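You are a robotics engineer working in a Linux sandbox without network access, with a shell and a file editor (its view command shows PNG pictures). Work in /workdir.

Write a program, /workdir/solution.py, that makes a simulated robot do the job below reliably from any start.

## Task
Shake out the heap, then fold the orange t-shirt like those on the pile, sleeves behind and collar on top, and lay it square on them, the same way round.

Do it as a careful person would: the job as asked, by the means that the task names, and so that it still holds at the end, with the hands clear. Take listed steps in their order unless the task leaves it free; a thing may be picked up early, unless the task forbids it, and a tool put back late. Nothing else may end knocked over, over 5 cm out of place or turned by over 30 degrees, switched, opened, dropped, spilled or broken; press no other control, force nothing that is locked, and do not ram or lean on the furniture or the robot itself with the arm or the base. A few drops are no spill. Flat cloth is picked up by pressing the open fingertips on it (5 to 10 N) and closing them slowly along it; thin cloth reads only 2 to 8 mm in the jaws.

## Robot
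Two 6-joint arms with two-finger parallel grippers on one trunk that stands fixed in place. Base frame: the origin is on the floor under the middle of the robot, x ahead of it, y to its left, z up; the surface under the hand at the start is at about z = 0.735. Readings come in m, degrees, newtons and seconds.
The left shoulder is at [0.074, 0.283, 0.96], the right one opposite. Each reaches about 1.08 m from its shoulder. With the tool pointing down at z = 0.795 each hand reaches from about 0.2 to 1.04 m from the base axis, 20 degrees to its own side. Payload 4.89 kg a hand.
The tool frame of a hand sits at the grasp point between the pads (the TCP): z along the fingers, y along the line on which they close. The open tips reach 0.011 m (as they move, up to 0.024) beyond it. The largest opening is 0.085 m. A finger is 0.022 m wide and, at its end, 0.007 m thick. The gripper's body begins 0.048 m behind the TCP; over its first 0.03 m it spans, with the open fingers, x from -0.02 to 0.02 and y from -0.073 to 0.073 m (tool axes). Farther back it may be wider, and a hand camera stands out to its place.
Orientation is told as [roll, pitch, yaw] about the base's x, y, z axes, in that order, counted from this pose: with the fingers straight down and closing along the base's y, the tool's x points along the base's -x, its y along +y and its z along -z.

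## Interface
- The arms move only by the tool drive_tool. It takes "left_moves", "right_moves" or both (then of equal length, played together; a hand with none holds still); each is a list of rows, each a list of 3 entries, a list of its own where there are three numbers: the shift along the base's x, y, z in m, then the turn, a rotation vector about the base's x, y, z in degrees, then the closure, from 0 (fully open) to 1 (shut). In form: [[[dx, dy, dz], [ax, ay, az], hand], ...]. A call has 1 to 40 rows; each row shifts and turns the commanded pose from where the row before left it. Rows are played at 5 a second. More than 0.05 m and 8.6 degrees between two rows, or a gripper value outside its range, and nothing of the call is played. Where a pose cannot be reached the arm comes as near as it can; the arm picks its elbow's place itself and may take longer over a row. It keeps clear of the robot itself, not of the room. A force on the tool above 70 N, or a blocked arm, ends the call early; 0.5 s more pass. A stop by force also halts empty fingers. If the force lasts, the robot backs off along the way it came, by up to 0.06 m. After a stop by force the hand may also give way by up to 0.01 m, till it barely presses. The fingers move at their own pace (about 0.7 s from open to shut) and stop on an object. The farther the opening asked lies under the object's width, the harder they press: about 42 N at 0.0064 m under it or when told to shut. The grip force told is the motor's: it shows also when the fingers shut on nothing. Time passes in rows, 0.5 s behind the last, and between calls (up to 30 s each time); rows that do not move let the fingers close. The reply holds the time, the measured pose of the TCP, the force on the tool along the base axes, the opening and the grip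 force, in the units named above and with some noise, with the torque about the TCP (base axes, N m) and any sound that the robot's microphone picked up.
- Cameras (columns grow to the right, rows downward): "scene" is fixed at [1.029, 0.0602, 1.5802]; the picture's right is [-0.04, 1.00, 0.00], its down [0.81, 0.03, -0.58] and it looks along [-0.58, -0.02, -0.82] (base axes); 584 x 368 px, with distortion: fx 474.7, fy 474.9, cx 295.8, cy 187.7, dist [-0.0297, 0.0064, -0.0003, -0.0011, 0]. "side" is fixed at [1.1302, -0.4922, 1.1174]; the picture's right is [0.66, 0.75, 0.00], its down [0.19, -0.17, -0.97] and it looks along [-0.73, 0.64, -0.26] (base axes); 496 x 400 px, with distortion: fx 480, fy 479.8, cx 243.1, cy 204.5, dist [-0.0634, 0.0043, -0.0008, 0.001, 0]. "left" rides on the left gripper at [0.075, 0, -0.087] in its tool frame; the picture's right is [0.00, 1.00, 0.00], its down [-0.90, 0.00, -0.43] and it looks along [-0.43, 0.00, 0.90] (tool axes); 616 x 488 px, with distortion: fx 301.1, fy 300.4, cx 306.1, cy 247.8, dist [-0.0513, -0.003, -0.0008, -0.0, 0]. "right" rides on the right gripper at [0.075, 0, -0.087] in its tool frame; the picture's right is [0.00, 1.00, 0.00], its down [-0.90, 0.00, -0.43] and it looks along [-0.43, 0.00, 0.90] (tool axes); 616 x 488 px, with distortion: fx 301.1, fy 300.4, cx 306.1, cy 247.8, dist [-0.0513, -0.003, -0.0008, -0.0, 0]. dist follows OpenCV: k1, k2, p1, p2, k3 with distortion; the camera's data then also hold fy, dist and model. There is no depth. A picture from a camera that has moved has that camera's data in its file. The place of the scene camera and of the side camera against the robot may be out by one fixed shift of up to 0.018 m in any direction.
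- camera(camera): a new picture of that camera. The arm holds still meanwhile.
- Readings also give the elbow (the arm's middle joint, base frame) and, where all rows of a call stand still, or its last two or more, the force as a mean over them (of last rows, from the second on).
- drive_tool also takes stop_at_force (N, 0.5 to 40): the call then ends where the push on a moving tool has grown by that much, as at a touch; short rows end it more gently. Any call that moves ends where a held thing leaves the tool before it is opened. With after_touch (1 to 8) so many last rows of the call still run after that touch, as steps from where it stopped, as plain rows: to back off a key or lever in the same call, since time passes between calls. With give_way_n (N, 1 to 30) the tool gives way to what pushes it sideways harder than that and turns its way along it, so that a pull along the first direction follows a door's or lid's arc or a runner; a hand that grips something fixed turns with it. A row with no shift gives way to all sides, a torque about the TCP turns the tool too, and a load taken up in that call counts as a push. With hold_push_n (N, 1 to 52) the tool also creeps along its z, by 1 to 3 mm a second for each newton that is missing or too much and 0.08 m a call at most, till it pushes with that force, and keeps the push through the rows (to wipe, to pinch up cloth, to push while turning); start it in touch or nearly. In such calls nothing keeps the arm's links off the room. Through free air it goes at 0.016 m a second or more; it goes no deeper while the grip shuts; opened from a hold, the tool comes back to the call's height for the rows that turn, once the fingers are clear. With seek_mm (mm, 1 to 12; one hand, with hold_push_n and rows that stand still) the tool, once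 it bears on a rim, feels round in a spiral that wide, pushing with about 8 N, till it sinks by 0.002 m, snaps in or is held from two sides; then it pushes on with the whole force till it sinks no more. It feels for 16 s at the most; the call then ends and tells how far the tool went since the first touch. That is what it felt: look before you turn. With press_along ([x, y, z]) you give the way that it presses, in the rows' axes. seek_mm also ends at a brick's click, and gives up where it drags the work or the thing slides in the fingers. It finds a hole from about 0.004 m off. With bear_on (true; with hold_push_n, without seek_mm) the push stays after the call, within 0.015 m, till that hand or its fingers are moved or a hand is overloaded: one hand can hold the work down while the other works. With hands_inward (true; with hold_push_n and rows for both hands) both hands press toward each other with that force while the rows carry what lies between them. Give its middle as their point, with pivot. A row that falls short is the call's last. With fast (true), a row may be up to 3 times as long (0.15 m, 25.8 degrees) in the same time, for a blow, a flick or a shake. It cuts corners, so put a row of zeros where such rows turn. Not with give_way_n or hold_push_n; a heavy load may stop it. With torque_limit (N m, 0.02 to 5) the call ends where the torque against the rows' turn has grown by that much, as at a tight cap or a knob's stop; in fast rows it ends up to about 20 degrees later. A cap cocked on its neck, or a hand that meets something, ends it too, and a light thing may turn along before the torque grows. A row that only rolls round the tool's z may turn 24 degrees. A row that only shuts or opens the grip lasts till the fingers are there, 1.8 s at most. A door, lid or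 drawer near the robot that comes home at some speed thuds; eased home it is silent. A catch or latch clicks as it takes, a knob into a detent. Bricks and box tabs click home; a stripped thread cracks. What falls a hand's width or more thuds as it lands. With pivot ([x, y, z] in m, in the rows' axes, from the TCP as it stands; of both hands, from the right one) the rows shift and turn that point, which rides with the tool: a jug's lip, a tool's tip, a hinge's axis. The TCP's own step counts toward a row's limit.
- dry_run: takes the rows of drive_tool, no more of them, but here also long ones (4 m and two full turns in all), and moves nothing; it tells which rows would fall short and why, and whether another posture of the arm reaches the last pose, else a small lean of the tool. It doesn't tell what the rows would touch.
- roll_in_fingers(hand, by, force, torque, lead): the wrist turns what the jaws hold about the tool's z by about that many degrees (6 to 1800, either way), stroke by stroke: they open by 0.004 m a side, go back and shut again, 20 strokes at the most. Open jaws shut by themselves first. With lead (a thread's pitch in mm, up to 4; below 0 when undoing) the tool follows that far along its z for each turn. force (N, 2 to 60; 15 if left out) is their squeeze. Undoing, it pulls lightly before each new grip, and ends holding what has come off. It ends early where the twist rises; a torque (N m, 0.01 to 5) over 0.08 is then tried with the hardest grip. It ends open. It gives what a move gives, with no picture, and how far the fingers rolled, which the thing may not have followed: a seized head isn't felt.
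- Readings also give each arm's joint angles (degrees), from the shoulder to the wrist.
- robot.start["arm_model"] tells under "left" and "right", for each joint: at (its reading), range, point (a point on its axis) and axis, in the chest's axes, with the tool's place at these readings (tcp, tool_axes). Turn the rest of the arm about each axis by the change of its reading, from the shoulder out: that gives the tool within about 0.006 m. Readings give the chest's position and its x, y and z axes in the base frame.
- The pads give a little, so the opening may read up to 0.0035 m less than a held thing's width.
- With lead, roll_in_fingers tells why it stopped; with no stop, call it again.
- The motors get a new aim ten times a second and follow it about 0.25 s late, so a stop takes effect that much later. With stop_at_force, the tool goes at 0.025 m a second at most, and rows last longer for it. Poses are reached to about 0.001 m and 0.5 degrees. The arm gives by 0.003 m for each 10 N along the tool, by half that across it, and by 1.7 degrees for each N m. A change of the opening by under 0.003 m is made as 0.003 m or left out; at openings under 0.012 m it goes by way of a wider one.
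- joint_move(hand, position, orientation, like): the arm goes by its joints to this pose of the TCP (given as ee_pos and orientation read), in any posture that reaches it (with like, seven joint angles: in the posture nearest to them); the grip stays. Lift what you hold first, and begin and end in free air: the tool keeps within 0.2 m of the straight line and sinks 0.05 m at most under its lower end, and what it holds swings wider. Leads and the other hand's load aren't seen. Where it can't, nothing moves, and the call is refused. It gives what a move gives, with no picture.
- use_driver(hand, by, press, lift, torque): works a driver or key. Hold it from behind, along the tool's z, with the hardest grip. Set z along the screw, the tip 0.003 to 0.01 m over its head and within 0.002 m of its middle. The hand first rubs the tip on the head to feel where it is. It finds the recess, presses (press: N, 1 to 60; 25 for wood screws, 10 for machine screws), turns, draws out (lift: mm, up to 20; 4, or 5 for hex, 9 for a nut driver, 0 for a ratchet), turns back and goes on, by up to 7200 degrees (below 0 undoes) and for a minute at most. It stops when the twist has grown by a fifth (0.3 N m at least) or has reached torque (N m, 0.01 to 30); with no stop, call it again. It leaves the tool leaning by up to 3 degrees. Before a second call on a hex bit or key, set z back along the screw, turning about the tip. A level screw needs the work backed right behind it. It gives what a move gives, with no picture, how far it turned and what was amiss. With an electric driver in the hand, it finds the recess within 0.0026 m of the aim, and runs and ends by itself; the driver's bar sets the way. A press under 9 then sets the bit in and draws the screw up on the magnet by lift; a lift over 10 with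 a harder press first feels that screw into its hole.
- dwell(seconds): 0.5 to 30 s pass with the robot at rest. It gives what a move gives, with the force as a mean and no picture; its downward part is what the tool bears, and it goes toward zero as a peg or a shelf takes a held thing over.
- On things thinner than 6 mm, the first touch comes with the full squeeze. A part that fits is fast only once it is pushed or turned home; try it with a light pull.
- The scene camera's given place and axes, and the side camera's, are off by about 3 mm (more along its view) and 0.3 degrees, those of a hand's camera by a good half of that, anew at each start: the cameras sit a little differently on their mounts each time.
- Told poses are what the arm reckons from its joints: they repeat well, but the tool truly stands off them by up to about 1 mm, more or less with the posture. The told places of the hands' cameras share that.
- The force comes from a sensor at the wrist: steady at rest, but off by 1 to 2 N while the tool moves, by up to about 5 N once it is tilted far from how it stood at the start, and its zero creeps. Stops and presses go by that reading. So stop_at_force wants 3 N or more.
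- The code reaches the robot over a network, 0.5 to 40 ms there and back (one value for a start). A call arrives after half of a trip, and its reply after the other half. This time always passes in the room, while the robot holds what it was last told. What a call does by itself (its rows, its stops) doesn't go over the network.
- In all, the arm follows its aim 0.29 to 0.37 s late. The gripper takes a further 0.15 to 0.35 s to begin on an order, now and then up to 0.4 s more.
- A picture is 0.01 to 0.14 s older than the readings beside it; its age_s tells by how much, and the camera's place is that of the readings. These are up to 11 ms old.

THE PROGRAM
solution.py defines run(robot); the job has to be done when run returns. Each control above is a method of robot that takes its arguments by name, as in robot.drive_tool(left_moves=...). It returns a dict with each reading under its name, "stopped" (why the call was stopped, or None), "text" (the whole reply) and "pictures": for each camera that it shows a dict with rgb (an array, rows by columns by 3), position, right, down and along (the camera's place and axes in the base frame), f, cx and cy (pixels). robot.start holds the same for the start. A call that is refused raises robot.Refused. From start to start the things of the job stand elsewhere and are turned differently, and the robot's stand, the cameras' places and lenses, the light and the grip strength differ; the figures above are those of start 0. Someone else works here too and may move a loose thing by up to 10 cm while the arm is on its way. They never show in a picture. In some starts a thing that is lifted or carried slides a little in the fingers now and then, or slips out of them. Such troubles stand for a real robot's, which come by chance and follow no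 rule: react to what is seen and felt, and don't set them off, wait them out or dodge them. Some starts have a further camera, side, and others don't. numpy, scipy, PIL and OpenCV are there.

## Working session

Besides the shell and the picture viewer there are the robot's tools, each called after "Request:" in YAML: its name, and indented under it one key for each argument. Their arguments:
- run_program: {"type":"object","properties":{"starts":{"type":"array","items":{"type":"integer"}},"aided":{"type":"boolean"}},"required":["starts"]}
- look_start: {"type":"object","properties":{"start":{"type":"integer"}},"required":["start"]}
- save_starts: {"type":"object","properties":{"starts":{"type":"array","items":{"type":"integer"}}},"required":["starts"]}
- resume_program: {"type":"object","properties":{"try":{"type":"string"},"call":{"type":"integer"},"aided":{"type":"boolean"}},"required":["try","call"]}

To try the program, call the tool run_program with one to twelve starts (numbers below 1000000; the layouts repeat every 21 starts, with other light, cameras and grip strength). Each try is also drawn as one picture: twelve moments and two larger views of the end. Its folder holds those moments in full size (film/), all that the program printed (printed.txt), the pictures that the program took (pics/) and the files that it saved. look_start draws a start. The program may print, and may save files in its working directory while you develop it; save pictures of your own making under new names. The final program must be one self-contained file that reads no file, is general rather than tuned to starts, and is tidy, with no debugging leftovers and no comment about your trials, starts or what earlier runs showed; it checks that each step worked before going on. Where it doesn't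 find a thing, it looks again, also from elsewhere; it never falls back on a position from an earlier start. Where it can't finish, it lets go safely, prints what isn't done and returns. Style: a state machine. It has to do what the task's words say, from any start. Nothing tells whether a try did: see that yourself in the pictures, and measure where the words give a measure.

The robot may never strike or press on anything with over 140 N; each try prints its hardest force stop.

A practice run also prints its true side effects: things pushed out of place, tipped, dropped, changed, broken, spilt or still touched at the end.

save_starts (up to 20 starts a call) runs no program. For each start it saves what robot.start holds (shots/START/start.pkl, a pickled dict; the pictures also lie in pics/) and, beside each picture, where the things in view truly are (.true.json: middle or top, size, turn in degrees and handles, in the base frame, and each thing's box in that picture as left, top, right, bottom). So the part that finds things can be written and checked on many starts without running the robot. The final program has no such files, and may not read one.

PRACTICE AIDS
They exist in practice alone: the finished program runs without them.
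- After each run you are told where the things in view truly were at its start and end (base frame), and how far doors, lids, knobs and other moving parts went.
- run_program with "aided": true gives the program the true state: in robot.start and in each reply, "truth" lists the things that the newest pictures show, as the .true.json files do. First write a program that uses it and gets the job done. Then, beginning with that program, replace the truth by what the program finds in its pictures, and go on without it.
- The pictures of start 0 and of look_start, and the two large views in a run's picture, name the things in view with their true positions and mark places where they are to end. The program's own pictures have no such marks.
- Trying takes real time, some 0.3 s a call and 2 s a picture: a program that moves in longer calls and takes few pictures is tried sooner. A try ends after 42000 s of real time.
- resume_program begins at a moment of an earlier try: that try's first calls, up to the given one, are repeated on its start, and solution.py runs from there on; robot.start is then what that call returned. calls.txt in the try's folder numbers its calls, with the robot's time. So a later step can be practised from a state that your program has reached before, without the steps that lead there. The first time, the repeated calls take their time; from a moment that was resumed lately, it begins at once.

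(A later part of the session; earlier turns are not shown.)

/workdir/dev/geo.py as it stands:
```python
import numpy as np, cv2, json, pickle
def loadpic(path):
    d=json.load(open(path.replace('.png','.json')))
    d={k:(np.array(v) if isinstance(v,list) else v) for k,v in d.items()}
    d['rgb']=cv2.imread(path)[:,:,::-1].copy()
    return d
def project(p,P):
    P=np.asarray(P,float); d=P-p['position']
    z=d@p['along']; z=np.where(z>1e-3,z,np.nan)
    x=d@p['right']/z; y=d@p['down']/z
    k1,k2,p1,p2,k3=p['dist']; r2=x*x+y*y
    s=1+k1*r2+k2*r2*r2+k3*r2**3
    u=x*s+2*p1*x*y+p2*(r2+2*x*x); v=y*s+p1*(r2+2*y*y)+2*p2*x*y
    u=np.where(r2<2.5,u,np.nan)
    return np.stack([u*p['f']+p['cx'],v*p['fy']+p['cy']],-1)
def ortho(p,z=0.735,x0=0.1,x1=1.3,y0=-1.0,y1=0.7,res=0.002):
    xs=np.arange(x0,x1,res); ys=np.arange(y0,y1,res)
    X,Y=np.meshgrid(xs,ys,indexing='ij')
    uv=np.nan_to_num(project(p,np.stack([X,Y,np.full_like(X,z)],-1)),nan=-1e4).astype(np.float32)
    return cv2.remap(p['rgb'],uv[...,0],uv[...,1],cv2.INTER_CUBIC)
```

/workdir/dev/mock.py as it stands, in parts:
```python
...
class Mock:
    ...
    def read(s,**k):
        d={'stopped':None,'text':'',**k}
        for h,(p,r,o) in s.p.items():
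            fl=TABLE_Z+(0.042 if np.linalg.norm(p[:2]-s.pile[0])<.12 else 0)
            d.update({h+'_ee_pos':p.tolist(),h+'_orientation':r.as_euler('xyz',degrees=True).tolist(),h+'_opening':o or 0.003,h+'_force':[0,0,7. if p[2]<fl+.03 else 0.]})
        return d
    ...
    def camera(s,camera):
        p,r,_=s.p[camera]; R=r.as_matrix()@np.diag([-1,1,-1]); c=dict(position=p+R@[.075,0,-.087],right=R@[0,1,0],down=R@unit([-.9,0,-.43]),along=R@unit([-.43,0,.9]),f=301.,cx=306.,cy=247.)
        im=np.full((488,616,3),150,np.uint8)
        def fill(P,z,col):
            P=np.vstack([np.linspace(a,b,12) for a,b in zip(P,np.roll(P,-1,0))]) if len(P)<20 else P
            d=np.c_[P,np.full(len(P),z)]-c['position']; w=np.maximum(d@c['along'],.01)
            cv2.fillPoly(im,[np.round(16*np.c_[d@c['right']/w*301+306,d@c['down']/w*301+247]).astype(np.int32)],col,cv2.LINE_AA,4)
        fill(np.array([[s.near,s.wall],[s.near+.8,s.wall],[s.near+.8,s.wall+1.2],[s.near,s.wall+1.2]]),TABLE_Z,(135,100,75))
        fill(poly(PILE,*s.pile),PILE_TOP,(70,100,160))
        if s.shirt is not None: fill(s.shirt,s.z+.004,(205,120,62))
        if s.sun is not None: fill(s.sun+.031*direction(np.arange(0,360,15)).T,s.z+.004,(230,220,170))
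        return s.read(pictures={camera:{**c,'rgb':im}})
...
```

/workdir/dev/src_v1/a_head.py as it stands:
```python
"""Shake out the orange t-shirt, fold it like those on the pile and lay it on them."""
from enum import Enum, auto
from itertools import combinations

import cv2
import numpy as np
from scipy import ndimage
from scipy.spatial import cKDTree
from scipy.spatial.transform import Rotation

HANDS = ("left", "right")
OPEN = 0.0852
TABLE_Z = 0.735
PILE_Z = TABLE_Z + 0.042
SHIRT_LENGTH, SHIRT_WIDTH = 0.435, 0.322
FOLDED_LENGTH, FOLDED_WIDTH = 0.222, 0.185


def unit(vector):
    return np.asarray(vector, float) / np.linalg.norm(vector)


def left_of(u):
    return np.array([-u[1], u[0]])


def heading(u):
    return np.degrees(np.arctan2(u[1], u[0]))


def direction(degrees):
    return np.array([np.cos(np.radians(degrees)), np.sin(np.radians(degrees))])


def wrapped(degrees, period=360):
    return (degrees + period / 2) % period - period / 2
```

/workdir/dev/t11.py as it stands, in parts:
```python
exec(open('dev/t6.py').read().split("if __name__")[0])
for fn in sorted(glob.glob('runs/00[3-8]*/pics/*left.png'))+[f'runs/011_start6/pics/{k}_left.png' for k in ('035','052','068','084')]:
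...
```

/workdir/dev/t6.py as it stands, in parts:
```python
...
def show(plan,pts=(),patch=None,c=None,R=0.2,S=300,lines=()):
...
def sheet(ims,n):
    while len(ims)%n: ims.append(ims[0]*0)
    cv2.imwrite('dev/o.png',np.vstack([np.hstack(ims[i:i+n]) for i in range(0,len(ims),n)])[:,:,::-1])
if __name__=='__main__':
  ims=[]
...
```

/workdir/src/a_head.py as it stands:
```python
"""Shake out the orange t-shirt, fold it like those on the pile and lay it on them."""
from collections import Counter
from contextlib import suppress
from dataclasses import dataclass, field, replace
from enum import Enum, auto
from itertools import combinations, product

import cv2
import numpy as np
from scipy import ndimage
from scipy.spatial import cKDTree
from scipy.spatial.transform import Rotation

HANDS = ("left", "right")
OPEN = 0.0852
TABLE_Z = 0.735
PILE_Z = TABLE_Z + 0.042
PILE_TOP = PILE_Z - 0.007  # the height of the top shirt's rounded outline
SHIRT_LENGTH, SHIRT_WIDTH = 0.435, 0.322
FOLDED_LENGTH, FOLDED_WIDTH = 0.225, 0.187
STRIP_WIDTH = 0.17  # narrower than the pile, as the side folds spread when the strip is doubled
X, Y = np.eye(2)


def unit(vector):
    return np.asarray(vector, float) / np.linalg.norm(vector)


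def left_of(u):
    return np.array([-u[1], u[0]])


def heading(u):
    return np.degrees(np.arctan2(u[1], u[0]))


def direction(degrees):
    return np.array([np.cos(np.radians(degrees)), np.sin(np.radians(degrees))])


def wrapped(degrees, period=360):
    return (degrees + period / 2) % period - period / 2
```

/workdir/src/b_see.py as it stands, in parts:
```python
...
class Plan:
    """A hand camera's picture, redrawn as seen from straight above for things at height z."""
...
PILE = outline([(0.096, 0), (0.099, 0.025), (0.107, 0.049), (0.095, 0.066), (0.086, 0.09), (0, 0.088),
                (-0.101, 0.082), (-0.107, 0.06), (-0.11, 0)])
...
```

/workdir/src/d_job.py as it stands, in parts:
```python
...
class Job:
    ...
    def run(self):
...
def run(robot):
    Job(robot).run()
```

Request:
run_program:
  starts: [7,2,5,10,12,8]
  aided: true

```text
start 7: the program ran to its end; ended at 340 s after 264 calls; force stops 1, the hardest at 70 N; side effects: none; picture: runs/017_start7/film.png
truly, at the start (base frame, m): orange t-shirt middle [0.791, -0.29, 0.767], its own corners (two of the hem, then the upper outer ends) [[0.798, -0.211, 0.736], [0.795, -0.284, 0.736], [0.686, -0.325, 0.736], [0.875, -0.248, 0.736]], the middle of its top edge [0.756, -0.37, 0.74], 21% lying open; folded blue t-shirt middle [0.591, -0.693, 0.766], turned -104.0 degrees; folded grey t-shirt middle [0.59, -0.701, 0.745], turned -105.0 degrees
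truly, at the end (base frame, m): orange t-shirt middle [0.745, -0.061, 0.748], its own corners (two of the hem, then the upper outer ends) [[0.653, 0.035, 0.737], [0.712, 0.191, 0.744], [0.659, -0.1, 0.74], [0.754, -0.286, 0.748]], the middle of its top edge [0.722, -0.166, 0.737], 33% lying open; folded blue t-shirt middle [0.549, -0.669, 0.766], turned -124.0 degrees; folded grey t-shirt middle [0.551, -0.665, 0.745], turned -130.0 degrees
SHAKE_OUT: a move ended early (stopped in row 3 (right hand): the force on the tool passed its limit at 70 N (the readings are from after the stop); the commanded pose is now the measured one)
SHAKE_OUT has been tried too often.
Not done: the shirt does not lie neatly folded on the pile.

start 2: the program ran to its end; ended at 137 s after 121 calls; force stops 0; side effects: none; picture: runs/017_start2/film.png
truly, at the start (base frame, m): orange t-shirt middle [0.57, -0.034, 0.767], its own corners (two of the hem, then the upper outer ends) [[0.588, 0.044, 0.736], [0.575, -0.028, 0.736], [0.461, -0.053, 0.736], [0.66, -0.003, 0.736]], the middle of its top edge [0.524, -0.107, 0.74], 21% lying open; folded blue t-shirt middle [0.358, -0.414, 0.766], turned -82.0 degrees; folded grey t-shirt middle [0.362, -0.413, 0.745], turned -83.0 degrees
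truly, at the end (base frame, m): orange t-shirt middle [0.351, -0.418, 0.795], its own corners (two of the hem, then the upper outer ends) [[0.408, -0.353, 0.778], [0.408, -0.477, 0.778], [0.418, -0.442, 0.783], [0.422, -0.401, 0.787]], the middle of its top edge [0.472, -0.384, 0.777], 30% lying open; folded blue t-shirt middle [0.358, -0.414, 0.766], turned -82.0 degrees; folded grey t-shirt middle [0.362, -0.413, 0.745], turned -83.0 degrees
SHAKE_OUT: the shirt has been moved
The shirt lies folded on the pile.

start 5: the program ran to its end; ended at 233 s after 192 calls; force stops 0; side effects: none; picture: runs/017_start5/film.png
truly, at the start (base frame, m): orange t-shirt middle [0.621, -0.002, 0.767], its own corners (two of the hem, then the upper outer ends) [[0.599, 0.074, 0.736], [0.623, 0.005, 0.736], [0.535, -0.072, 0.736], [0.684, 0.068, 0.736]], the middle of its top edge [0.617, -0.089, 0.74], 21% lying open; folded blue t-shirt middle [0.441, -0.456, 0.766], turned -117.0 degrees; folded grey t-shirt middle [0.438, -0.456, 0.745], turned -118.0 degrees
truly, at the end (base frame, m): orange t-shirt middle [0.671, -0.013, 0.745], its own corners (two of the hem, then the upper outer ends) [[0.58, 0.149, 0.737], [0.701, 0.239, 0.745], [0.516, -0.021, 0.737], [0.653, -0.181, 0.737]], the middle of its top edge [0.697, -0.2, 0.755], 47% lying open; folded blue t-shirt middle [0.441, -0.456, 0.766], turned -117.0 degrees; folded grey t-shirt middle [0.438, -0.456, 0.745], turned -118.0 degrees
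SHAKE_OUT: the shirt has been moved
SHAKE_OUT: the shirt has been moved
SHAKE_OUT: the shirt has been moved
SHAKE_OUT: the shirt has been moved
SHAKE_OUT has been tried too often.
Not done: the shirt does not lie neatly folded on the pile.

start 10: the program ran to its end; ended at 77 s after 398 calls; force stops 0; side effects: none; picture: runs/017_start10/film.png
truly, at the start (base frame, m): orange t-shirt middle [0.759, -0.094, 0.767], its own corners (two of the hem, then the upper outer ends) [[0.723, -0.024, 0.736], [0.759, -0.086, 0.736], [0.688, -0.179, 0.736], [0.807, -0.013, 0.736]], the middle of its top edge [0.772, -0.18, 0.74], 21% lying open; folded blue t-shirt middle [0.616, -0.439, 0.766], turned -84.0 degrees; folded grey t-shirt middle [0.621, -0.439, 0.745], turned -85.0 degrees
truly, at the end (base frame, m): orange t-shirt middle [0.647, -0.006, 0.742], its own corners (two of the hem, then the upper outer ends) [[0.422, 0.115, 0.737], [0.425, -0.071, 0.737], [0.762, 0.03, 0.736], [0.726, 0.163, 0.747]], the middle of its top edge [0.841, -0.043, 0.737], 71% lying open; folded blue t-shirt middle [0.616, -0.439, 0.766], turned -84.0 degrees; folded grey t-shirt middle [0.621, -0.439, 0.745], turned -85.0 degrees
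INSPECT: the shirt is not to be seen
INSPECT: the shirt is not to be seen
INSPECT: the shirt is not to be seen
INSPECT: the shirt is not to be seen
INSPECT: the shirt is not to be seen
INSPECT: the shirt is not to be seen
INSPECT: the shirt is not to be seen
INSPECT: the shirt is not to be seen
INSPECT: the shirt is not to be seen
INSPECT: the shirt is not to be seen
INSPECT: the shirt is not to be seen
INSPECT: the shirt is not to be seen
INSPECT: the shirt is not to be seen
RECOVER has been tried too often.
FINISH: the arms cannot make the move
Not done: the shirt does not lie neatly folded on the pile.

start 12: the program ran to its end; ended at 252 s after 221 calls; force stops 0; side effects: none; picture: runs/017_start12/film.png
truly, at the start (base frame, m): orange t-shirt middle [0.611, -0.178, 0.767], its own corners (two of the hem, then the upper outer ends) [[0.595, -0.1, 0.736], [0.613, -0.171, 0.736], [0.52, -0.24, 0.736], [0.679, -0.113, 0.736]], the middle of its top edge [0.6, -0.264, 0.74], 21% lying open; folded blue t-shirt middle [0.439, -0.522, 0.766], turned -65.0 degrees; folded grey t-shirt middle [0.443, -0.529, 0.745], turned -66.0 degrees
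truly, at the end (base frame, m): orange t-shirt middle [0.66, -0.033, 0.743], its own corners (two of the hem, then the upper outer ends) [[0.707, 0.229, 0.737], [0.583, 0.02, 0.742], [0.717, -0.277, 0.774], [0.485, 0.1, 0.737]], the middle of its top edge [0.554, -0.154, 0.737], 58% lying open; folded blue t-shirt middle [0.439, -0.522, 0.766], turned -65.0 degrees; folded grey t-shirt middle [0.443, -0.529, 0.745], turned -66.0 degrees
SHAKE_OUT: the shirt has been moved
SHAKE_OUT: the shirt has been moved
SHAKE_OUT: the shirt has been moved
SHAKE_OUT has been tried too often.
Not done: the shirt does not lie neatly folded on the pile.

start 8: the program ran to its end; ended at 103 s after 402 calls; force stops 0; side effects: none; picture: runs/017_start8/film.png
truly, at the start (base frame, m): orange t-shirt middle [0.726, 0.048, 0.767], its own corners (two of the hem, then the upper outer ends) [[0.725, 0.127, 0.736], [0.73, 0.054, 0.736], [0.626, 0.002, 0.736], [0.805, 0.1, 0.736]], the middle of its top edge [0.7, -0.035, 0.74], 20% lying open; folded blue t-shirt middle [0.534, -0.225, 0.766], turned -77.0 degrees; folded grey t-shirt middle [0.538, -0.223, 0.745], turned -79.0 degrees
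truly, at the end (base frame, m): orange t-shirt middle [0.568, 0.141, 0.744], its own corners (two of the hem, then the upper outer ends) [[0.34, 0.167, 0.737], [0.35, 0.089, 0.737], [0.687, 0.153, 0.746], [0.673, 0.199, 0.744]], the middle of its top edge [0.762, 0.14, 0.737], 47% lying open
INSPECT: the shirt is not to be seen
INSPECT: the shirt is not to be seen
INSPECT: the shirt is not to be seen
INSPECT: the shirt is not to be seen
INSPECT: the shirt is not to be seen
INSPECT: the shirt is not to be seen
INSPECT: the shirt is not to be seen
INSPECT: the shirt is not to be seen
INSPECT: the shirt is not to be seen
INSPECT: the shirt is not to be seen
INSPECT: the shirt is not to be seen
INSPECT: the shirt is not to be seen
INSPECT: the shirt is not to be seen
RECOVER has been tried too often.
FINISH: the arms cannot make the move
Not done: the shirt does not lie neatly folded on the pile.
```

```bash
cd /workdir; cat > dev/lg.sh <<'E'
#!/bin/bash
# lg.sh run_dir: condensed log
grep -v "truth\|^ #\|   dry" /workdir/runs/$1/log.txt | sed 's/np.float64//g; s/array//g' | awk '/^(LOCATE_PILE|FOLD_LEFT|FOLD_RIGHT) area/{l=$0; next} {if(l){print "     " l; l=""} print}' | cut -c1-${2:-170} | awk '/^==/{printf "%s ", $2; next} {print}'
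E
chmod +x dev/lg.sh; for s in 2 5 12; do echo "--- $s"; dev/lg.sh 017_start$s | head -48; done
```

```text
--- 2
SURVEY edges 0.19 0.48 -0.71 lane 0.34 0.0 pile [ 0.359 -0.414] 8.8808
INSPECT      FOLD_RIGHT area 0.0237 error 0.015 [0.232 0.082] 150.4918 print None [-0.44  -0.252 -0.176  0.032]
SHAKE_OUT option (0, 0) 0
!! the shirt has been moved
RECOVER INSPECT      FOLD_RIGHT area 0.0286 error 0.0191 [ 0.661 -0.075] -15.5181 print None [-0.217  0.    -0.083  0.114]
SHAKE_OUT option (0, 0) 0
span 0.4229
INSPECT      FOLD_RIGHT area 0.0928 error 0.0156 [0.9   0.002] -4.0813 print None [-0.437 -0.134 -0.239  0.214]
SPREAD option False 0
INSPECT      FOLD_RIGHT area 0.1399 error 0.0045 [0.781 0.002] 0.7428 print [0.609 0.009] [-0.439 -0.002 -0.235  0.194]
FOLD_RIGHT option (35, 'right') 0
INSPECT      FOLD_LEFT area 0.1033 error 0.0037 [ 0.782 -0.031] 0.9543 print [ 0.612 -0.033] [-0.437 -0.002 -0.087  0.199]
FOLD_LEFT option (35, 'left') 0
INSPECT      LOCATE_PILE area 0.0695 error 0.0031 [ 0.784 -0.019] 1.1662 print [ 0.618 -0.019] [-0.438 -0.    -0.087  0.091]
LOCATE_PILE pile [ 0.359 -0.414] 8.8019 0.0011
STACK option None 0
posture (-24, (0, 0))
follow [(([-0.   ,  0.001]), (-0.2), (0.0026)), (([ 0.002, -0.   ]), (-0.1), (0.0027))]
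CHECK packet [-0.116  0.128 -0.103  0.11 ] [0.244 0.213] 0.788 [ 0.313 -0.412] None
FINISH --- 5
SURVEY edges 0.182 0.476 -0.71 lane 0.34 0.0 pile [ 0.437 -0.456] -26.3844
INSPECT      FOLD_RIGHT area 0.0281 error 0.0135 [0.694 0.109] 13.9544 print None [-0.22  -0.001 -0.192  0.006]
SHAKE_OUT option (0, 0) 0
span 0.4837
INSPECT      FOLD_RIGHT area 0.1086 error 0.0133 [ 0.865 -0.002] 2.1767 print [ 0.695 -0.006] [-0.437 -0.115 -0.246  0.243]
SPREAD option False 0
INSPECT      FOLD_RIGHT area 0.1359 error 0.0044 [0.777 0.   ] 0.5727 print [0.606 0.005] [-0.437 -0.002 -0.186  0.198]
FOLD_RIGHT option (35, 'right') 0
INSPECT      FOLD_LEFT area 0.1071 error 0.0037 [ 0.774 -0.035] 1.3011 print [ 0.606 -0.038] [-0.437 -0.002 -0.093  0.221]
FOLD_LEFT option (35, 'left') 0
INSPECT      LOCATE_PILE area 0.0707 error 0.002 [ 0.776 -0.025] 1.6815 print [ 0.609 -0.021] [-0.438  0.002 -0.086  0.085]
LOCATE_PILE pile [ 0.438 -0.455] -26.4349 0.001
STACK option None 0
posture (0, (0, 0))
follow [(([ 0.021, -0.008]), (-1.1), (0.0042)), (([ 0.003, -0.003]), (0.0), (0.0027))]
CHECK packet [-0.12   0.124 -0.107  0.111] [0.244 0.218] 0.8376 [ 0.405 -0.43 ] None
TAKE_BACK INSPECT      FOLD_RIGHT area 0.0496 error 0.013 [ 0.631 -0.068] 12.6013 print None [-0.198 -0.021 -0.2    0.209]
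SHAKE_OUT option (0, 0) 0
span 0.4288
INSPECT      FOLD_RIGHT area 0.0747 error 0.0198 [ 0.5   -0.098] -148.2784 print None [-0.37  -0.012 -0.18   0.231]
SHAKE_OUT option (0, 0) 0
span 0.4392
INSPECT      FOLD_RIGHT area 0.0661 error 0.0198 [0.917 0.16 ] 37.129 print None [-0.439 -0.101 -0.197  0.195]
SHAKE_OUT option (0, 0) 0
!! the shirt has been moved
RECOVER INSPECT      FOLD_RIGHT area 0.066 error 0.0205 [0.918 0.161] 37.1272 print None [-0.439 -0.101 -0.197  0.194]
SHAKE_OUT option (0, 0) 0
!! the shirt has been moved
RECOVER INSPECT      FOLD_RIGHT area 0.0661 error 0.0205 [0.918 0.161] 37.071 print None [-0.439 -0.101 -0.198  0.194]
SHAKE_OUT option (0, 0) 0
!! the shirt has been moved
RECOVER INSPECT      FOLD_RIGHT area 0.0661 error 0.0205 [0.918 0.161] 37.0073 print None [-0.439 -0.101 -0.198  0.194]
SHAKE_OUT option (0, 0) 0
!! the shirt has been moved
RECOVER INSPECT      FOLD_RIGHT area 0.0659 error 0.0205 [0.918 0.16 ] 37.0659 print None [-0.439 -0.102 -0.197  0.195]
SHAKE_OUT --- 12
SURVEY edges 0.188 0.332 -0.86 lane 0.34 0.0 pile [ 0.441 -0.523] 26.0882
INSPECT      FOLD_RIGHT area 0.0296 error 0.0141 [ 0.685 -0.05 ] 20.0627 print None [-0.241 -0.002 -0.19   0.001]
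SHAKE_OUT option (0, 0) 0
span 0.4944
INSPECT      FOLD_RIGHT area 0.1029 error 0.0136 [0.88  0.014] 3.7895 print None [-0.437 -0.131 -0.246  0.247]
SPREAD option False 0
INSPECT      FOLD_RIGHT area 0.141 error 0.0034 [ 0.779 -0.001] 0.3902 print [0.608 0.005] [-0.438 -0.002 -0.238  0.195]
FOLD_RIGHT option (35, 'right') 0
INSPECT      FOLD_LEFT area 0.1056 error 0.0033 [ 0.778 -0.04 ] -0.39 print [ 0.611 -0.038] [-0.437 -0.003 -0.089  0.224]
FOLD_LEFT option (35, 'left') 0
INSPECT      LOCATE_PILE area 0.0718 error 0.0025 [ 0.778 -0.03 ] 0.1459 print [ 0.614 -0.028] [-0.437 -0.003 -0.087  0.093]
LOCATE_PILE pile [ 0.44  -0.523] 26.076 0.0012
STACK option None 0
posture (-16, (12, 12))
follow [(([-0.001,  0.003]), (-0.7), (0.0013)), (([0.003, 0.001]), (0.1), (0.0027))]
CHECK packet [-0.113  0.127 -0.107  0.112] [0.24  0.219] 0.8048 [ 0.394 -0.533] None
TAKE_BACK INSPECT      FOLD_RIGHT area 0.0508 error 0.0169 [ 0.682 -0.075] 1.9041 print None [-0.226 -0.042 -0.207  0.179]
SHAKE_OUT option (0, 0) 0
span 0.3798
INSPECT      FOLD_RIGHT area 0.0853 error 0.0175 [ 0.691 -0.24 ] -86.5788 print [ 0.661 -0.073] [-0.443 -0.037 -0.202  0.087]
SHAKE_OUT option (0, 0) 0
span 0.4728
INSPECT      FOLD_RIGHT area 0.0991 error 0.0164 [ 0.49  -0.126] -139.5325 print None [-0.426 -0.01  -0.224  0.246]
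SHAKE_OUT option (0, 0) 0
!! the shirt has been moved
RECOVER INSPECT      FOLD_RIGHT area 0.099 error 0.0164 [ 0.49  -0.125] -139.4635 print None [-0.426 -0.01  -0.224  0.246]
SHAKE_OUT option (0, 0) 0
!! the shirt has been moved
RECOVER INSPECT      FOLD_RIGHT area 0.099 error 0.0165 [ 0.489 -0.125] -139.543 print None [-0.427 -0.011 -0.223  0.247]
SHAKE_OUT option (0, 0) 0
span 0.522
INSPECT      FOLD_RIGHT area 0.0841 error 0.0178 [ 0.502 -0.12 ] -154.5308 print None [-0.349 -0.009 -0.225  0.252]
SHAKE_OUT option (0, 0) 0
!! the shirt has been moved
RECOVER INSPECT      FOLD_RIGHT area 0.0841 error 0.018 [ 0.501 -0.119] -154.8023 print None [-0.348 -0.01  -0.225  0.251]
SHAKE_OUT 
```

```bash
cd /workdir; cat > dev/pk.py <<'E'
# pk.py run...: strip and packet plan views, plus side/scene views of the hang and the lay
exec(open('dev/t6.py').read().split("if __name__")[0])
import re,json
ims=[]
for r in sys.argv[1:]:
    log=open(f'runs/{r}/log.txt').read()
    m=re.findall(r'^pile \[\s*(\S+)\s+(\S+?)\s*\] (\S+)',log[:log.index('== CHECK')],re.M)
    o=np.array([float(m[-1][0]),float(m[-1][1])]); u=direction(float(m[-1][2])) if m else None
    fs=sorted(glob.glob(f'runs/{r}/pics/*.png')); J=[json.load(open(f[:-3]+'json')) for f in fs]
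    k=[i for i,f in enumerate(fs) if f.endswith('right.png') and J[i]['position'][2]>1.2 and abs(J[i]['position'][1]-o[1])<0.03 and i>25][0]
    pl=Plan(loadpic(fs[k]),PILE_Z+0.018)
    ims.append(show(pl,c=o,R=0.16,S=400,lines=[o+PILE[:,:2]@np.vstack([u,left_of(u)])]))
    for f in [f for f in fs[k-8:k] if 'scene' in f][-2:]+[f for f in fs[k-8:k] if 'left' in f][-1:]:
        p=loadpic(f)
        if 'left' in f: ims.append(cv2.resize(p['rgb'][60:360,156:456],(400,400))); continue
        from geo import project
        c=project(p,[*(o+0.05*u),0.86]).astype(int); im=cv2.copyMakeBorder(p['rgb'],200,200,200,200,0)[c[1]+100:c[1]+300,c[0]+100:c[0]+300]
        ims.append(cv2.resize(im,(400,400),interpolation=cv2.INTER_CUBIC))
sheet(ims,4)
E
python3 dev/pk.py 017_start2 017_start5 017_start12; for s in 2 5 12; do awk '/== LOCATE/{f=1} /== TAKE|== FINISH/{f=0} f' runs/017_start$s/log.txt | grep -v dry | cut -c1-200 | uniq | sed -n '3p;8,30p' | grep "truth\|o[0-9]\.[0-9] g"; echo; done
```

```text
   truth {'top_z': 0.776, 'own_corners': [[0.357, -0.014, 0.75], [0.366, -0.04, 0.737], [0.689, 0.032, 0.736], [0.705, -0.027, 0.74]], 'lies_open': 0.48, 'neck': [0.772, -0.019, 0.737]}
   truth {'top_z': 0.776, 'own_corners': [[0.357, -0.014, 0.75], [0.366, -0.04, 0.737], [0.689, 0.032, 0.736], [0.705, -0.027, 0.74]], 'lies_open': 0.48, 'neck': [0.772, -0.019, 0.737]}
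 #89 t=118.7 r102 l[0.554 0.042 0.761][  0   0 -89] Fz6.9 o4.8 g5 r[ 0.555 -0.097  0.761][ 0  0 91] Fz7.6 o3.2 g27 
 #90 t=120.9 r40 l[0.553 0.043 1.05 ][  0   0 -89] Fz-0.7 o4.8 g4 r[ 0.555 -0.097  1.048][ 0  0 91] Fz0.0 o3.2 g27 
 #106 t=124.9 r60 l[ 0.452 -0.328  1.037][  0   0 -81] Fz-0.1 o4.8 g4 r[ 0.473 -0.466  1.035][ 0  0 99] Fz-0.2 o3.2 g27 
   truth {'top_z': 1.025, 'own_corners': [[0.425, -0.352, 0.813], [0.447, -0.471, 0.828], [0.469, -0.424, 0.832], [0.478, -0.392, 0.844]], 'lies_open': 0.13, 'neck': [0.484, -0.385, 0.79]}
   truth {'top_z': 1.025, 'own_corners': [[0.425, -0.352, 0.813], [0.442, -0.472, 0.829], [0.465, -0.426, 0.832], [0.476, -0.393, 0.844]], 'lies_open': 0.13, 'neck': [0.483, -0.385, 0.79]}
 #111 t=128.8 r81 l[ 0.267 -0.357  0.83 ][-24   0 -81] Fz-0.3 o4.4 g4 r[ 0.288 -0.495  0.827][24  0 99] Fz0.0 o2.8 g26 
   truth {'top_z': 0.831, 'own_corners': [[0.408, -0.353, 0.778], [0.408, -0.477, 0.778], [0.418, -0.442, 0.783], [0.422, -0.401, 0.787]], 'lies_open': 0.3, 'neck': [0.472, -0.384, 0.777]}

   truth {'top_z': 0.767, 'own_corners': [[0.357, -0.027, 0.737], [0.353, -0.053, 0.737], [0.677, 0.017, 0.737], [0.698, -0.027, 0.742]], 'lies_open': 0.48, 'neck': [0.766, -0.019, 0.737]}
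   truth {'top_z': 0.767, 'own_corners': [[0.357, -0.027, 0.737], [0.353, -0.053, 0.737], [0.677, 0.017, 0.737], [0.698, -0.027, 0.742]], 'lies_open': 0.48, 'neck': [0.766, -0.019, 0.737]}
 #82 t=112.5 r118 l[0.543 0.039 0.762][  0   0 -88] Fz5.2 o4.8 g6 r[ 0.547 -0.103  0.762][ 0  0 92] Fz8.2 o4.3 g25 
 #83 t=114.6 r31 l[0.543 0.039 1.05 ][  0   0 -88] Fz-1.5 o4.8 g6 r[ 0.546 -0.104  1.048][ 0  0 92] Fz0.1 o4.3 g25 
 #87 t=118.9 r61 l[ 0.551 -0.432  1.033][  35   -2 -117] Fz-0.9 o4.3 g6 r[ 0.498 -0.567  1.035][ 0  0 64] Fz0.1 o4.3 g25 
   truth {'top_z': 1.023, 'own_corners': [[0.536, -0.444, 0.825], [0.482, -0.555, 0.825], [0.529, -0.496, 0.832], [0.534, -0.513, 0.835]], 'lies_open': 0.13, 'neck': [0.559, -0.521, 0.79]}
   truth {'top_z': 1.023, 'own_corners': [[0.539, -0.445, 0.825], [0.485, -0.556, 0.824], [0.532, -0.496, 0.832], [0.537, -0.513, 0.835]], 'lies_open': 0.12, 'neck': [0.564, -0.523, 0.79]}
 #92 t=122.2 r58 l[ 0.386 -0.351  0.832][   0    0 -116] Fz-0.4 o4.3 g5 r[ 0.322 -0.479  0.83 ][ 1  1 64] Fz0.5 o4.3 g25 
   truth {'top_z': 0.823, 'own_corners': [[0.502, -0.427, 0.778], [0.428, -0.555, 0.784], [0.486, -0.476, 0.778], [0.491, -0.492, 0.78]], 'lies_open': 0.33, 'neck': [0.545, -0.515, 0.778]}

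   truth {'top_z': 0.767, 'own_corners': [[0.348, -0.012, 0.738], [0.36, -0.04, 0.737], [0.69, 0.022, 0.736], [0.7, -0.029, 0.74]], 'lies_open': 0.48, 'neck': [0.769, -0.028, 0.737]}
   truth {'top_z': 0.767, 'own_corners': [[0.348, -0.012, 0.738], [0.36, -0.04, 0.737], [0.69, 0.022, 0.736], [0.7, -0.029, 0.74]], 'lies_open': 0.48, 'neck': [0.769, -0.028, 0.737]}
 #85 t=108.2 r122 l[0.551 0.04  0.762][  0   0 -90] Fz8.2 o4.0 g29 r[ 0.548 -0.106  0.761][ 0  0 90] Fz7.5 o4.4 g7 
 #86 t=110.3 r32 l[0.55  0.041 1.051][  0   0 -90] Fz-0.1 o4.0 g30 r[ 0.548 -0.106  1.049][ 0  0 90] Fz-0.6 o4.4 g8 
 #100 t=115.1 r61 l[ 0.498 -0.405  1.036][ 10 -18 -65] Fz0.1 o4.0 g30 r[ 0.564 -0.542  1.036][  0   0 116] Fz-0.3 o4.4 g8 
   truth {'top_z': 1.034, 'own_corners': [[0.509, -0.445, 0.823], [0.552, -0.553, 0.824], [0.543, -0.497, 0.824], [0.552, -0.476, 0.856]], 'lies_open': 0.12, 'neck': [0.528, -0.444, 0.805]}
   truth {'top_z': 1.034, 'own_corners': [[0.508, -0.446, 0.823], [0.551, -0.553, 0.824], [0.544, -0.497, 0.824], [0.551, -0.476, 0.856]], 'lies_open': 0.12, 'neck': [0.527, -0.444, 0.805]}
 #105 t=118.6 r59 l[ 0.331 -0.489  0.831][-16 -12 -60] Fz-0.6 o4.0 g30 r[ 0.395 -0.63   0.829][ 16 -12 113] Fz0.7 o4.4 g8 
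   truth {'top_z': 0.818, 'own_corners': [[0.479, -0.458, 0.778], [0.519, -0.57, 0.779], [0.521, -0.515, 0.78], [0.498, -0.512, 0.785]], 'lies_open': 0.31, 'neck': [0.532, -0.454, 0.778]}
```

View /workdir/dev/o.png

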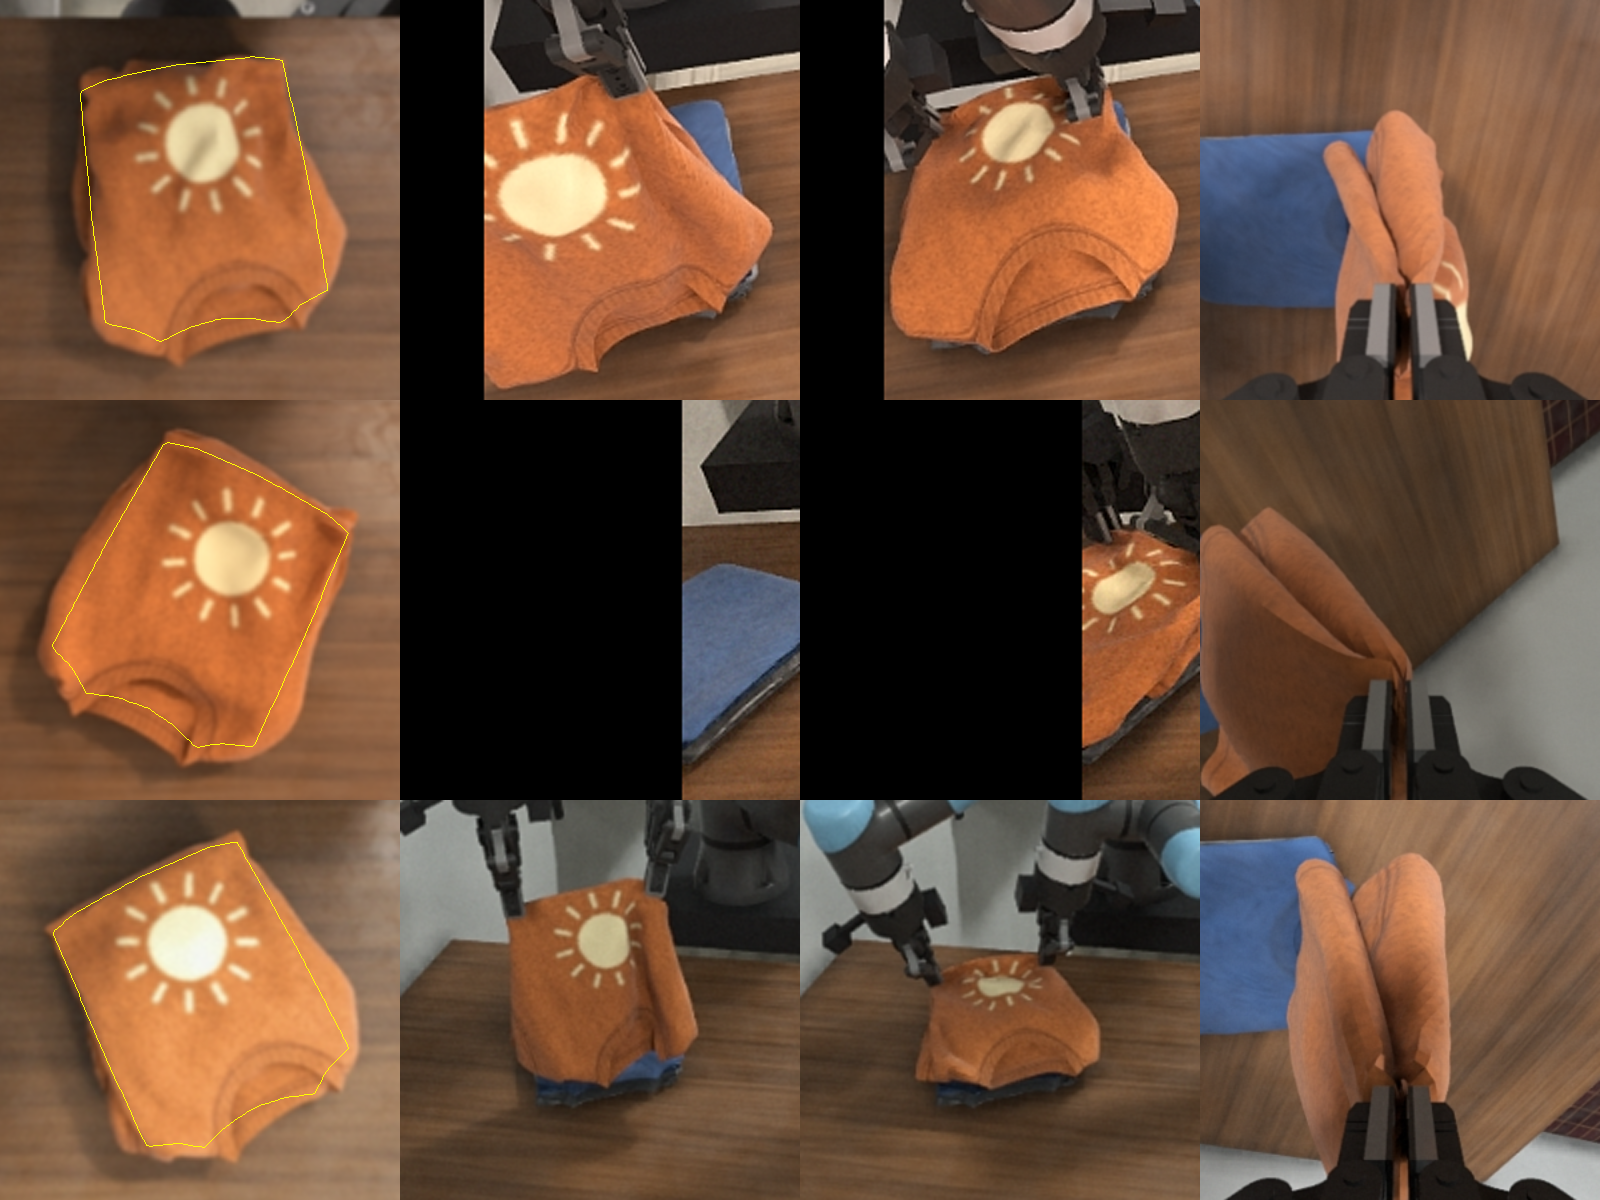

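```bash
cd /workdir; for s in 10 8; do echo "--- $s"; grep -v truth runs/017_start$s/log.txt | awk '/!! the shirt is not/{exit} {print}' | grep -v "area" | cut -c1-235 | uniq | awk '/dry/{n++; if(n>3) next} !/dry/{n=0} {print}' | tail -$([ $s = 10 ] && echo 34 || echo 14); done
```

```text
--- 10
 #18 t=9.5 r4 l[0.626 0.149 1.28 ][0 6 0] Fz0.0 o85.0 g0 r[ 0.519 -0.369  1.077][-26   0   0] Fz-0.9 o85.0 g0 
== SHAKE_OUT
option (0, 0) 0
 #21 t=12.9 r6 l[ 0.812 -0.002  0.827][  0   0 -35] Fz0.1 o41.7 g0 r[ 0.684 -0.19   0.828][  0   0 -59] Fz0.5 o42.1 g0 
 #24 t=14.5 r17 l[ 0.812 -0.002  0.762][  0   0 -35] Fz7.9 o42.1 g1 r[ 0.685 -0.19   0.76 ][  0   0 -58] Fz6.0 o42.1 g0 
 #25 t=16.2 r37 l[ 0.812 -0.002  0.764][  0   0 -35] Fz7.7 o2.0 g31 r[ 0.686 -0.19   0.762][  0   0 -58] Fz5.0 o2.0 g31 
 #28 t=19.8 r61 l[0.553 0.135 1.279][ 0  0 -1] Fz-0.2 o2.0 g31 r[ 0.552 -0.135  1.28 ][  0   0 -25] Fz-0.1 o2.0 g31 
 #31 t=25.6 r83 l[0.553 0.255 1.28 ][ 0  0 -1] Fz-0.5 o2.0 g31 r[ 0.552 -0.252  1.28 ][ -6  -3 -24] Fz-0.5 o2.0 g31 stopped in row 7 (left hand): the force on the tool changed by as much as was asked; the commanded pose now lies on the
span 0.4951
 #34 t=27.6 r29 l[0.553 0.248 1.279][ 0  0 -1] Fz-0.7 o2.0 g31 r[ 0.553 -0.248  1.278][  0   0 -25] Fz0.2 o2.0 g30 
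 #37 t=31.9 r60 l[0.753 0.243 0.799][ 0  0 -1] Fz-0.4 o2.0 g31 r[ 0.752 -0.243  0.799][  0   0 -25] Fz0.5 o2.0 g31 
 #40 t=33.9 r21 l[0.754 0.243 0.849][ 0  0 -1] Fz-0.4 o24.2 g0 r[ 0.753 -0.243  0.848][  0   0 -25] Fz0.1 o24.2 g0 
== INSPECT
 #42 t=37.0 r4 l[0.606 0.    1.248][0 0 0] Fz-0.4 o85.0 g0 r[ 0.52  -0.37   1.076][-26   0   0] Fz-0.9 o85.0 g0 
== SPREAD
option False 0
 #45 t=40.9 r6 l[0.509 0.131 0.828][  0   0 -87] Fz0.7 o30.0 g0 r[ 0.519 -0.171  0.828][ 0  0 93] Fz0.5 o30.4 g0 
 #48 t=42.5 r10 l[0.51  0.131 0.76 ][  0   0 -87] Fz7.5 o30.0 g1 r[ 0.52 -0.17  0.76][ 0  0 92] Fz5.3 o30.4 g0 
 #49 t=44.2 r27 l[0.51  0.131 0.761][  0   0 -87] Fz8.9 o2.3 g30 r[ 0.52  -0.171  0.761][-1  0 92] Fz6.4 o2.3 g30 
 #50 t=51.9 r107 l[0.444 0.149 0.778][  0   0 -89] Fz-0.2 o2.3 g30 r[ 0.444 -0.151  0.779][-1  0 90] Fz0.6 o2.3 g31 
 #53 t=54.0 r18 l[0.444 0.149 0.829][  0   0 -89] Fz-0.3 o40.6 g0 r[ 0.443 -0.15   0.828][-1  0 90] Fz0.0 o40.6 g0 
== INSPECT
 #55 t=57.5 r5 l[ 0.604 -0.     1.248][0 0 0] Fz-0.1 o85.0 g0 r[ 0.52  -0.37   1.076][-26   0   0] Fz-1.3 o84.6 g0 
== FOLD_RIGHT
option (35, 'right') 0
 #58 t=60.9 r4 l[ 0.435 -0.082  0.827][0 0 0] Fz0.1 o35.1 g0 r[ 0.825 -0.075  0.827][ 0  0 -1] Fz0.0 o35.5 g0 
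 #61 t=62.5 r12 l[ 0.435 -0.082  0.76 ][0 0 0] Fz7.4 o35.5 g0 r[ 0.826 -0.075  0.76 ][ 0  0 -1] Fz6.6 o35.5 g0 
 #62 t=68.4 r126 l[ 0.436 -0.082  0.762][0 0 0] Fz7.2 o3.9 g31 r[ 0.826 -0.075  0.761][ 0  0 -1] Fz6.2 o5.5 g4 
 #63 t=72.7 r80 l[ 0.434 -0.131  0.768][35  0  0] Fz-0.9 o3.5 g30 r[ 0.824 -0.124  0.769][35  0 -1] Fz2.0 o3.1 g30 
 #66 t=74.8 r22 l[ 0.434 -0.153  0.818][35  0  0] Fz-0.6 o23.8 g0 r[ 0.824 -0.146  0.819][35  0 -1] Fz1.6 o24.6 g0 
== INSPECT
   dry left hand would fall short: row 1, 2 (row 1: the arm would meet the other arm; short by 0.051 m and 0.0 degrees; another posture of the arm reaches the last pose)
   dry left hand would fall short: row 1, 3 (row 1: the arm would meet the other arm; short by 0.051 m and 0.0 degrees; another posture of the arm reaches the last pose) | right hand would fall short: row 2, 3 (row 2: the arm would mee
   dry left hand would fall short: row 1, 2 (row 1: the arm would meet the other arm; short by 0.051 m and 0.0 degrees; another posture of the arm reaches the last pose)
--- 8
== INSPECT
 #58 t=76.5 r6 l[0.656 0.161 1.235][ 0 12  0] Fz-0.5 o85.1 g0 r[ 0.519 -0.379  1.08 ][0 0 0] Fz0.3 o85.1 g0 
== FOLD_LEFT
option (35, 'left') 0
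 #61 t=80.6 r7 l[0.748 0.204 0.829][0 0 1] Fz0.6 o35.7 g0 r[0.355 0.205 0.828][0 0 1] Fz0.8 o35.7 g0 
 #64 t=82.2 r12 l[0.748 0.204 0.76 ][0 0 1] Fz2.5 o35.7 g0 r[0.355 0.205 0.76 ][0 0 1] Fz4.9 o35.7 g0 
 #65 t=83.1 r14 l[0.748 0.204 0.76 ][0 0 1] Fz4.9 o35.7 g0 r[0.355 0.205 0.76 ][0 0 1] Fz5.9 o35.7 g1 
 #66 t=89.0 r105 l[0.748 0.204 0.761][0 0 1] Fz4.9 o3.7 g13 r[0.356 0.205 0.761][0 0 1] Fz8.1 o3.7 g39 
 #67 t=92.5 r63 l[0.746 0.226 0.772][-35   0   1] Fz1.7 o3.7 g11 r[0.355 0.226 0.769][-35   0   1] Fz0.1 o3.7 g39 
 #70 t=94.7 r25 l[0.747 0.247 0.82 ][-35   0   1] Fz1.4 o23.7 g0 r[0.355 0.247 0.817][-35   0   1] Fz-0.4 o23.7 g0 
== INSPECT
   dry right hand would fall short: row 1 (row 1: the arm would meet the other arm; short by 0.07 m and 0.0 degrees; another posture of the arm reaches the last pose)
   dry right hand would fall short: row 1, 2 (row 1: the arm would meet the other arm; short by 0.07 m and 0.0 degrees; another posture of the arm reaches the last pose)
   dry right hand would fall short: row 1 (row 1: the arm would meet the other arm; short by 0.07 m and 0.0 degrees; another posture of the arm reaches the last pose)
```

```bash
cd /workdir; dev/lg.sh 017_start7 140 | head -42; grep -B6 -A3 "70 N" runs/017_start7/log.txt | cut -c1-220 | head -14
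```

```text
SURVEY pile [ 0.592 -0.693] -13.5023 0.0011
edges 0.39 0.23 -0.956 lane 0.425 -0.03 pile [ 0.592 -0.693] -13.5023
INSPECT      FOLD_RIGHT area 0.0291 error 0.0139 [ 0.815 -0.116] 44.7133 print None [-0.257 -0.023 -0.197 -0.019]
SHAKE_OUT PULL_NEARER option 0 0
INSPECT      FOLD_RIGHT area 0.0401 error 0.0193 [ 0.715 -0.208] -151.3745 print None [-0.166 -0.002 -0.198  0.149]
SHAKE_OUT option (0, 0) 0
span 0.4758
INSPECT      FOLD_RIGHT area 0.1016 error 0.0127 [ 0.917 -0.03 ] -2.1633 print None [-0.437 -0.128 -0.255  0.227]
SPREAD option False 0
INSPECT      FOLD_RIGHT area 0.1411 error 0.0043 [ 0.866 -0.028] 0.8998 print [ 0.694 -0.022] [-0.44   0.    -0.234  0.191]
FOLD_RIGHT option (35, 'left') 0
INSPECT      FOLD_LEFT area 0.1043 error 0.0029 [ 0.869 -0.066] 1.6437 print [ 0.701 -0.075] [-0.44  -0.001 -0.087  0.21 ]
FOLD_LEFT option (35, 'left') 0
INSPECT      LOCATE_PILE area 0.0734 error 0.0027 [ 0.869 -0.055] 1.6954 print [ 0.706 -0.062] [-0.439  0.    -0.092  0.092]
LOCATE_PILE pile [ 0.592 -0.693] -13.5102 0.0011
FETCH_PILE pile [ 0.585 -0.393] -23.9041 0.0011
INSPECT      LOCATE_PILE area 0.0734 error 0.0028 [ 0.869 -0.055] 1.6456 print [ 0.706 -0.062] [-0.439  0.    -0.092  0.091]
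LOCATE_PILE pile [ 0.585 -0.393] -23.8325 0.0011
STACK option None 0
posture (0, (0, 0))
follow [(([ 0.068, -0.028]), (-1.5), (0.0041)), (([ 0.   , -0.001]), (-0.1), (0.0027))]
CHECK packet [-0.112  0.126 -0.106  0.11 ] [0.238 0.216] 0.7744 None None
TAKE_BACK INSPECT      FOLD_RIGHT area 0.0551 error 0.0206 [ 0.772 -0.143] -18.0457 print None [-0.309 -0.031 -0.2    0.177]
SHAKE_OUT option (0, 0) 0
!! a move ended early (stopped in row 3 (right hand): the force on the tool passed its limit at 70 N (the readings are from after the stop);
RECOVER INSPECT      FOLD_RIGHT area 0.0548 error 0.0217 [0.548 0.114] 90.0595 print None [-0.425 -0.011 -0.166  0.027]
SHAKE_OUT option (0, 0) 0
span 0.4334
INSPECT      FOLD_RIGHT area 0.0792 error 0.0173 [ 0.657 -0.234] -118.8722 print None [-0.434 -0.009 -0.202  0.135]
SHAKE_OUT option (0, 0) 0
span 0.4767
INSPECT      FOLD_RIGHT area 0.08 error 0.018 [0.764 0.172] 88.023 print None [-0.45   0.04  -0.04   0.198]
SHAKE_OUT option (0, 0) 0
span 0.4824
INSPECT      FOLD_RIGHT area 0.0837 error 0.0162 [0.754 0.162] 88.809 print None [-0.44   0.053 -0.037  0.208]
SHAKE_OUT option (0, 0) 0
span 0.5041
INSPECT      FOLD_RIGHT area 0.0467 error 0.0185 [ 0.65  -0.029] 171.7351 print None [-0.176  0.013 -0.243  0.249]
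SHAKE_OUT returned [-0.043  0.036]
returned [-0.048  0.012]
returned [-0.041  0.025]
FOLD_RIGHT area 0.0551 error 0.0206 [ 0.772 -0.143] -18.0457 print None [-0.309 -0.031 -0.2    0.177]
== SHAKE_OUT
option (0, 0) 0
 #148 t=200.5 r3 l[0.532 0.093 0.828][ 0  0 38] Fz0.4 o42.4 g0 r[ 0.657 -0.304  0.83 ][ 0  0 23] Fz0.2 o41.6 g0 
   truth {'top_z': 0.792, 'own_corners': [[0.657, 0.044, 0.745], [0.589, 0.102, 0.739], [0.694, -0.019, 0.753], [0.697, -0.132, 0.757]], 'lies_open': 0.38, 'neck': [0.689, -0.254, 0.738]}
   truth {'top_z': 0.792, 'own_corners': [[0.657, 0.044, 0.745], [0.589, 0.102, 0.739], [0.694, -0.019, 0.753], [0.697, -0.132, 0.757]], 'lies_open': 0.38, 'neck': [0.689, -0.254, 0.738]}
 #151 t=201.8 r6 l[0.533 0.092 0.79 ][ 0  0 38] Fz0.4 o42.4 g0 r[ 0.659 -0.305  0.796][ 0  0 23] Fz2.4 o41.6 g0 stopped in row 3 (right hand): the force on the tool passed its limit at 70 N (the readings are from after t
!! a move ended early (stopped in row 3 (right hand): the force on the tool passed its limit at 70 N (the readings are from after the stop); the commanded pose is now the measured one)
== RECOVER
== INSPECT
 #153 t=205.7 r8 l[0.519 0.381 1.079][0 0 0] Fz0.0 o85.3 g0 r[ 0.648 -0.092  1.239][0 6 0] Fz-0.6 o85.3 g0 
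```

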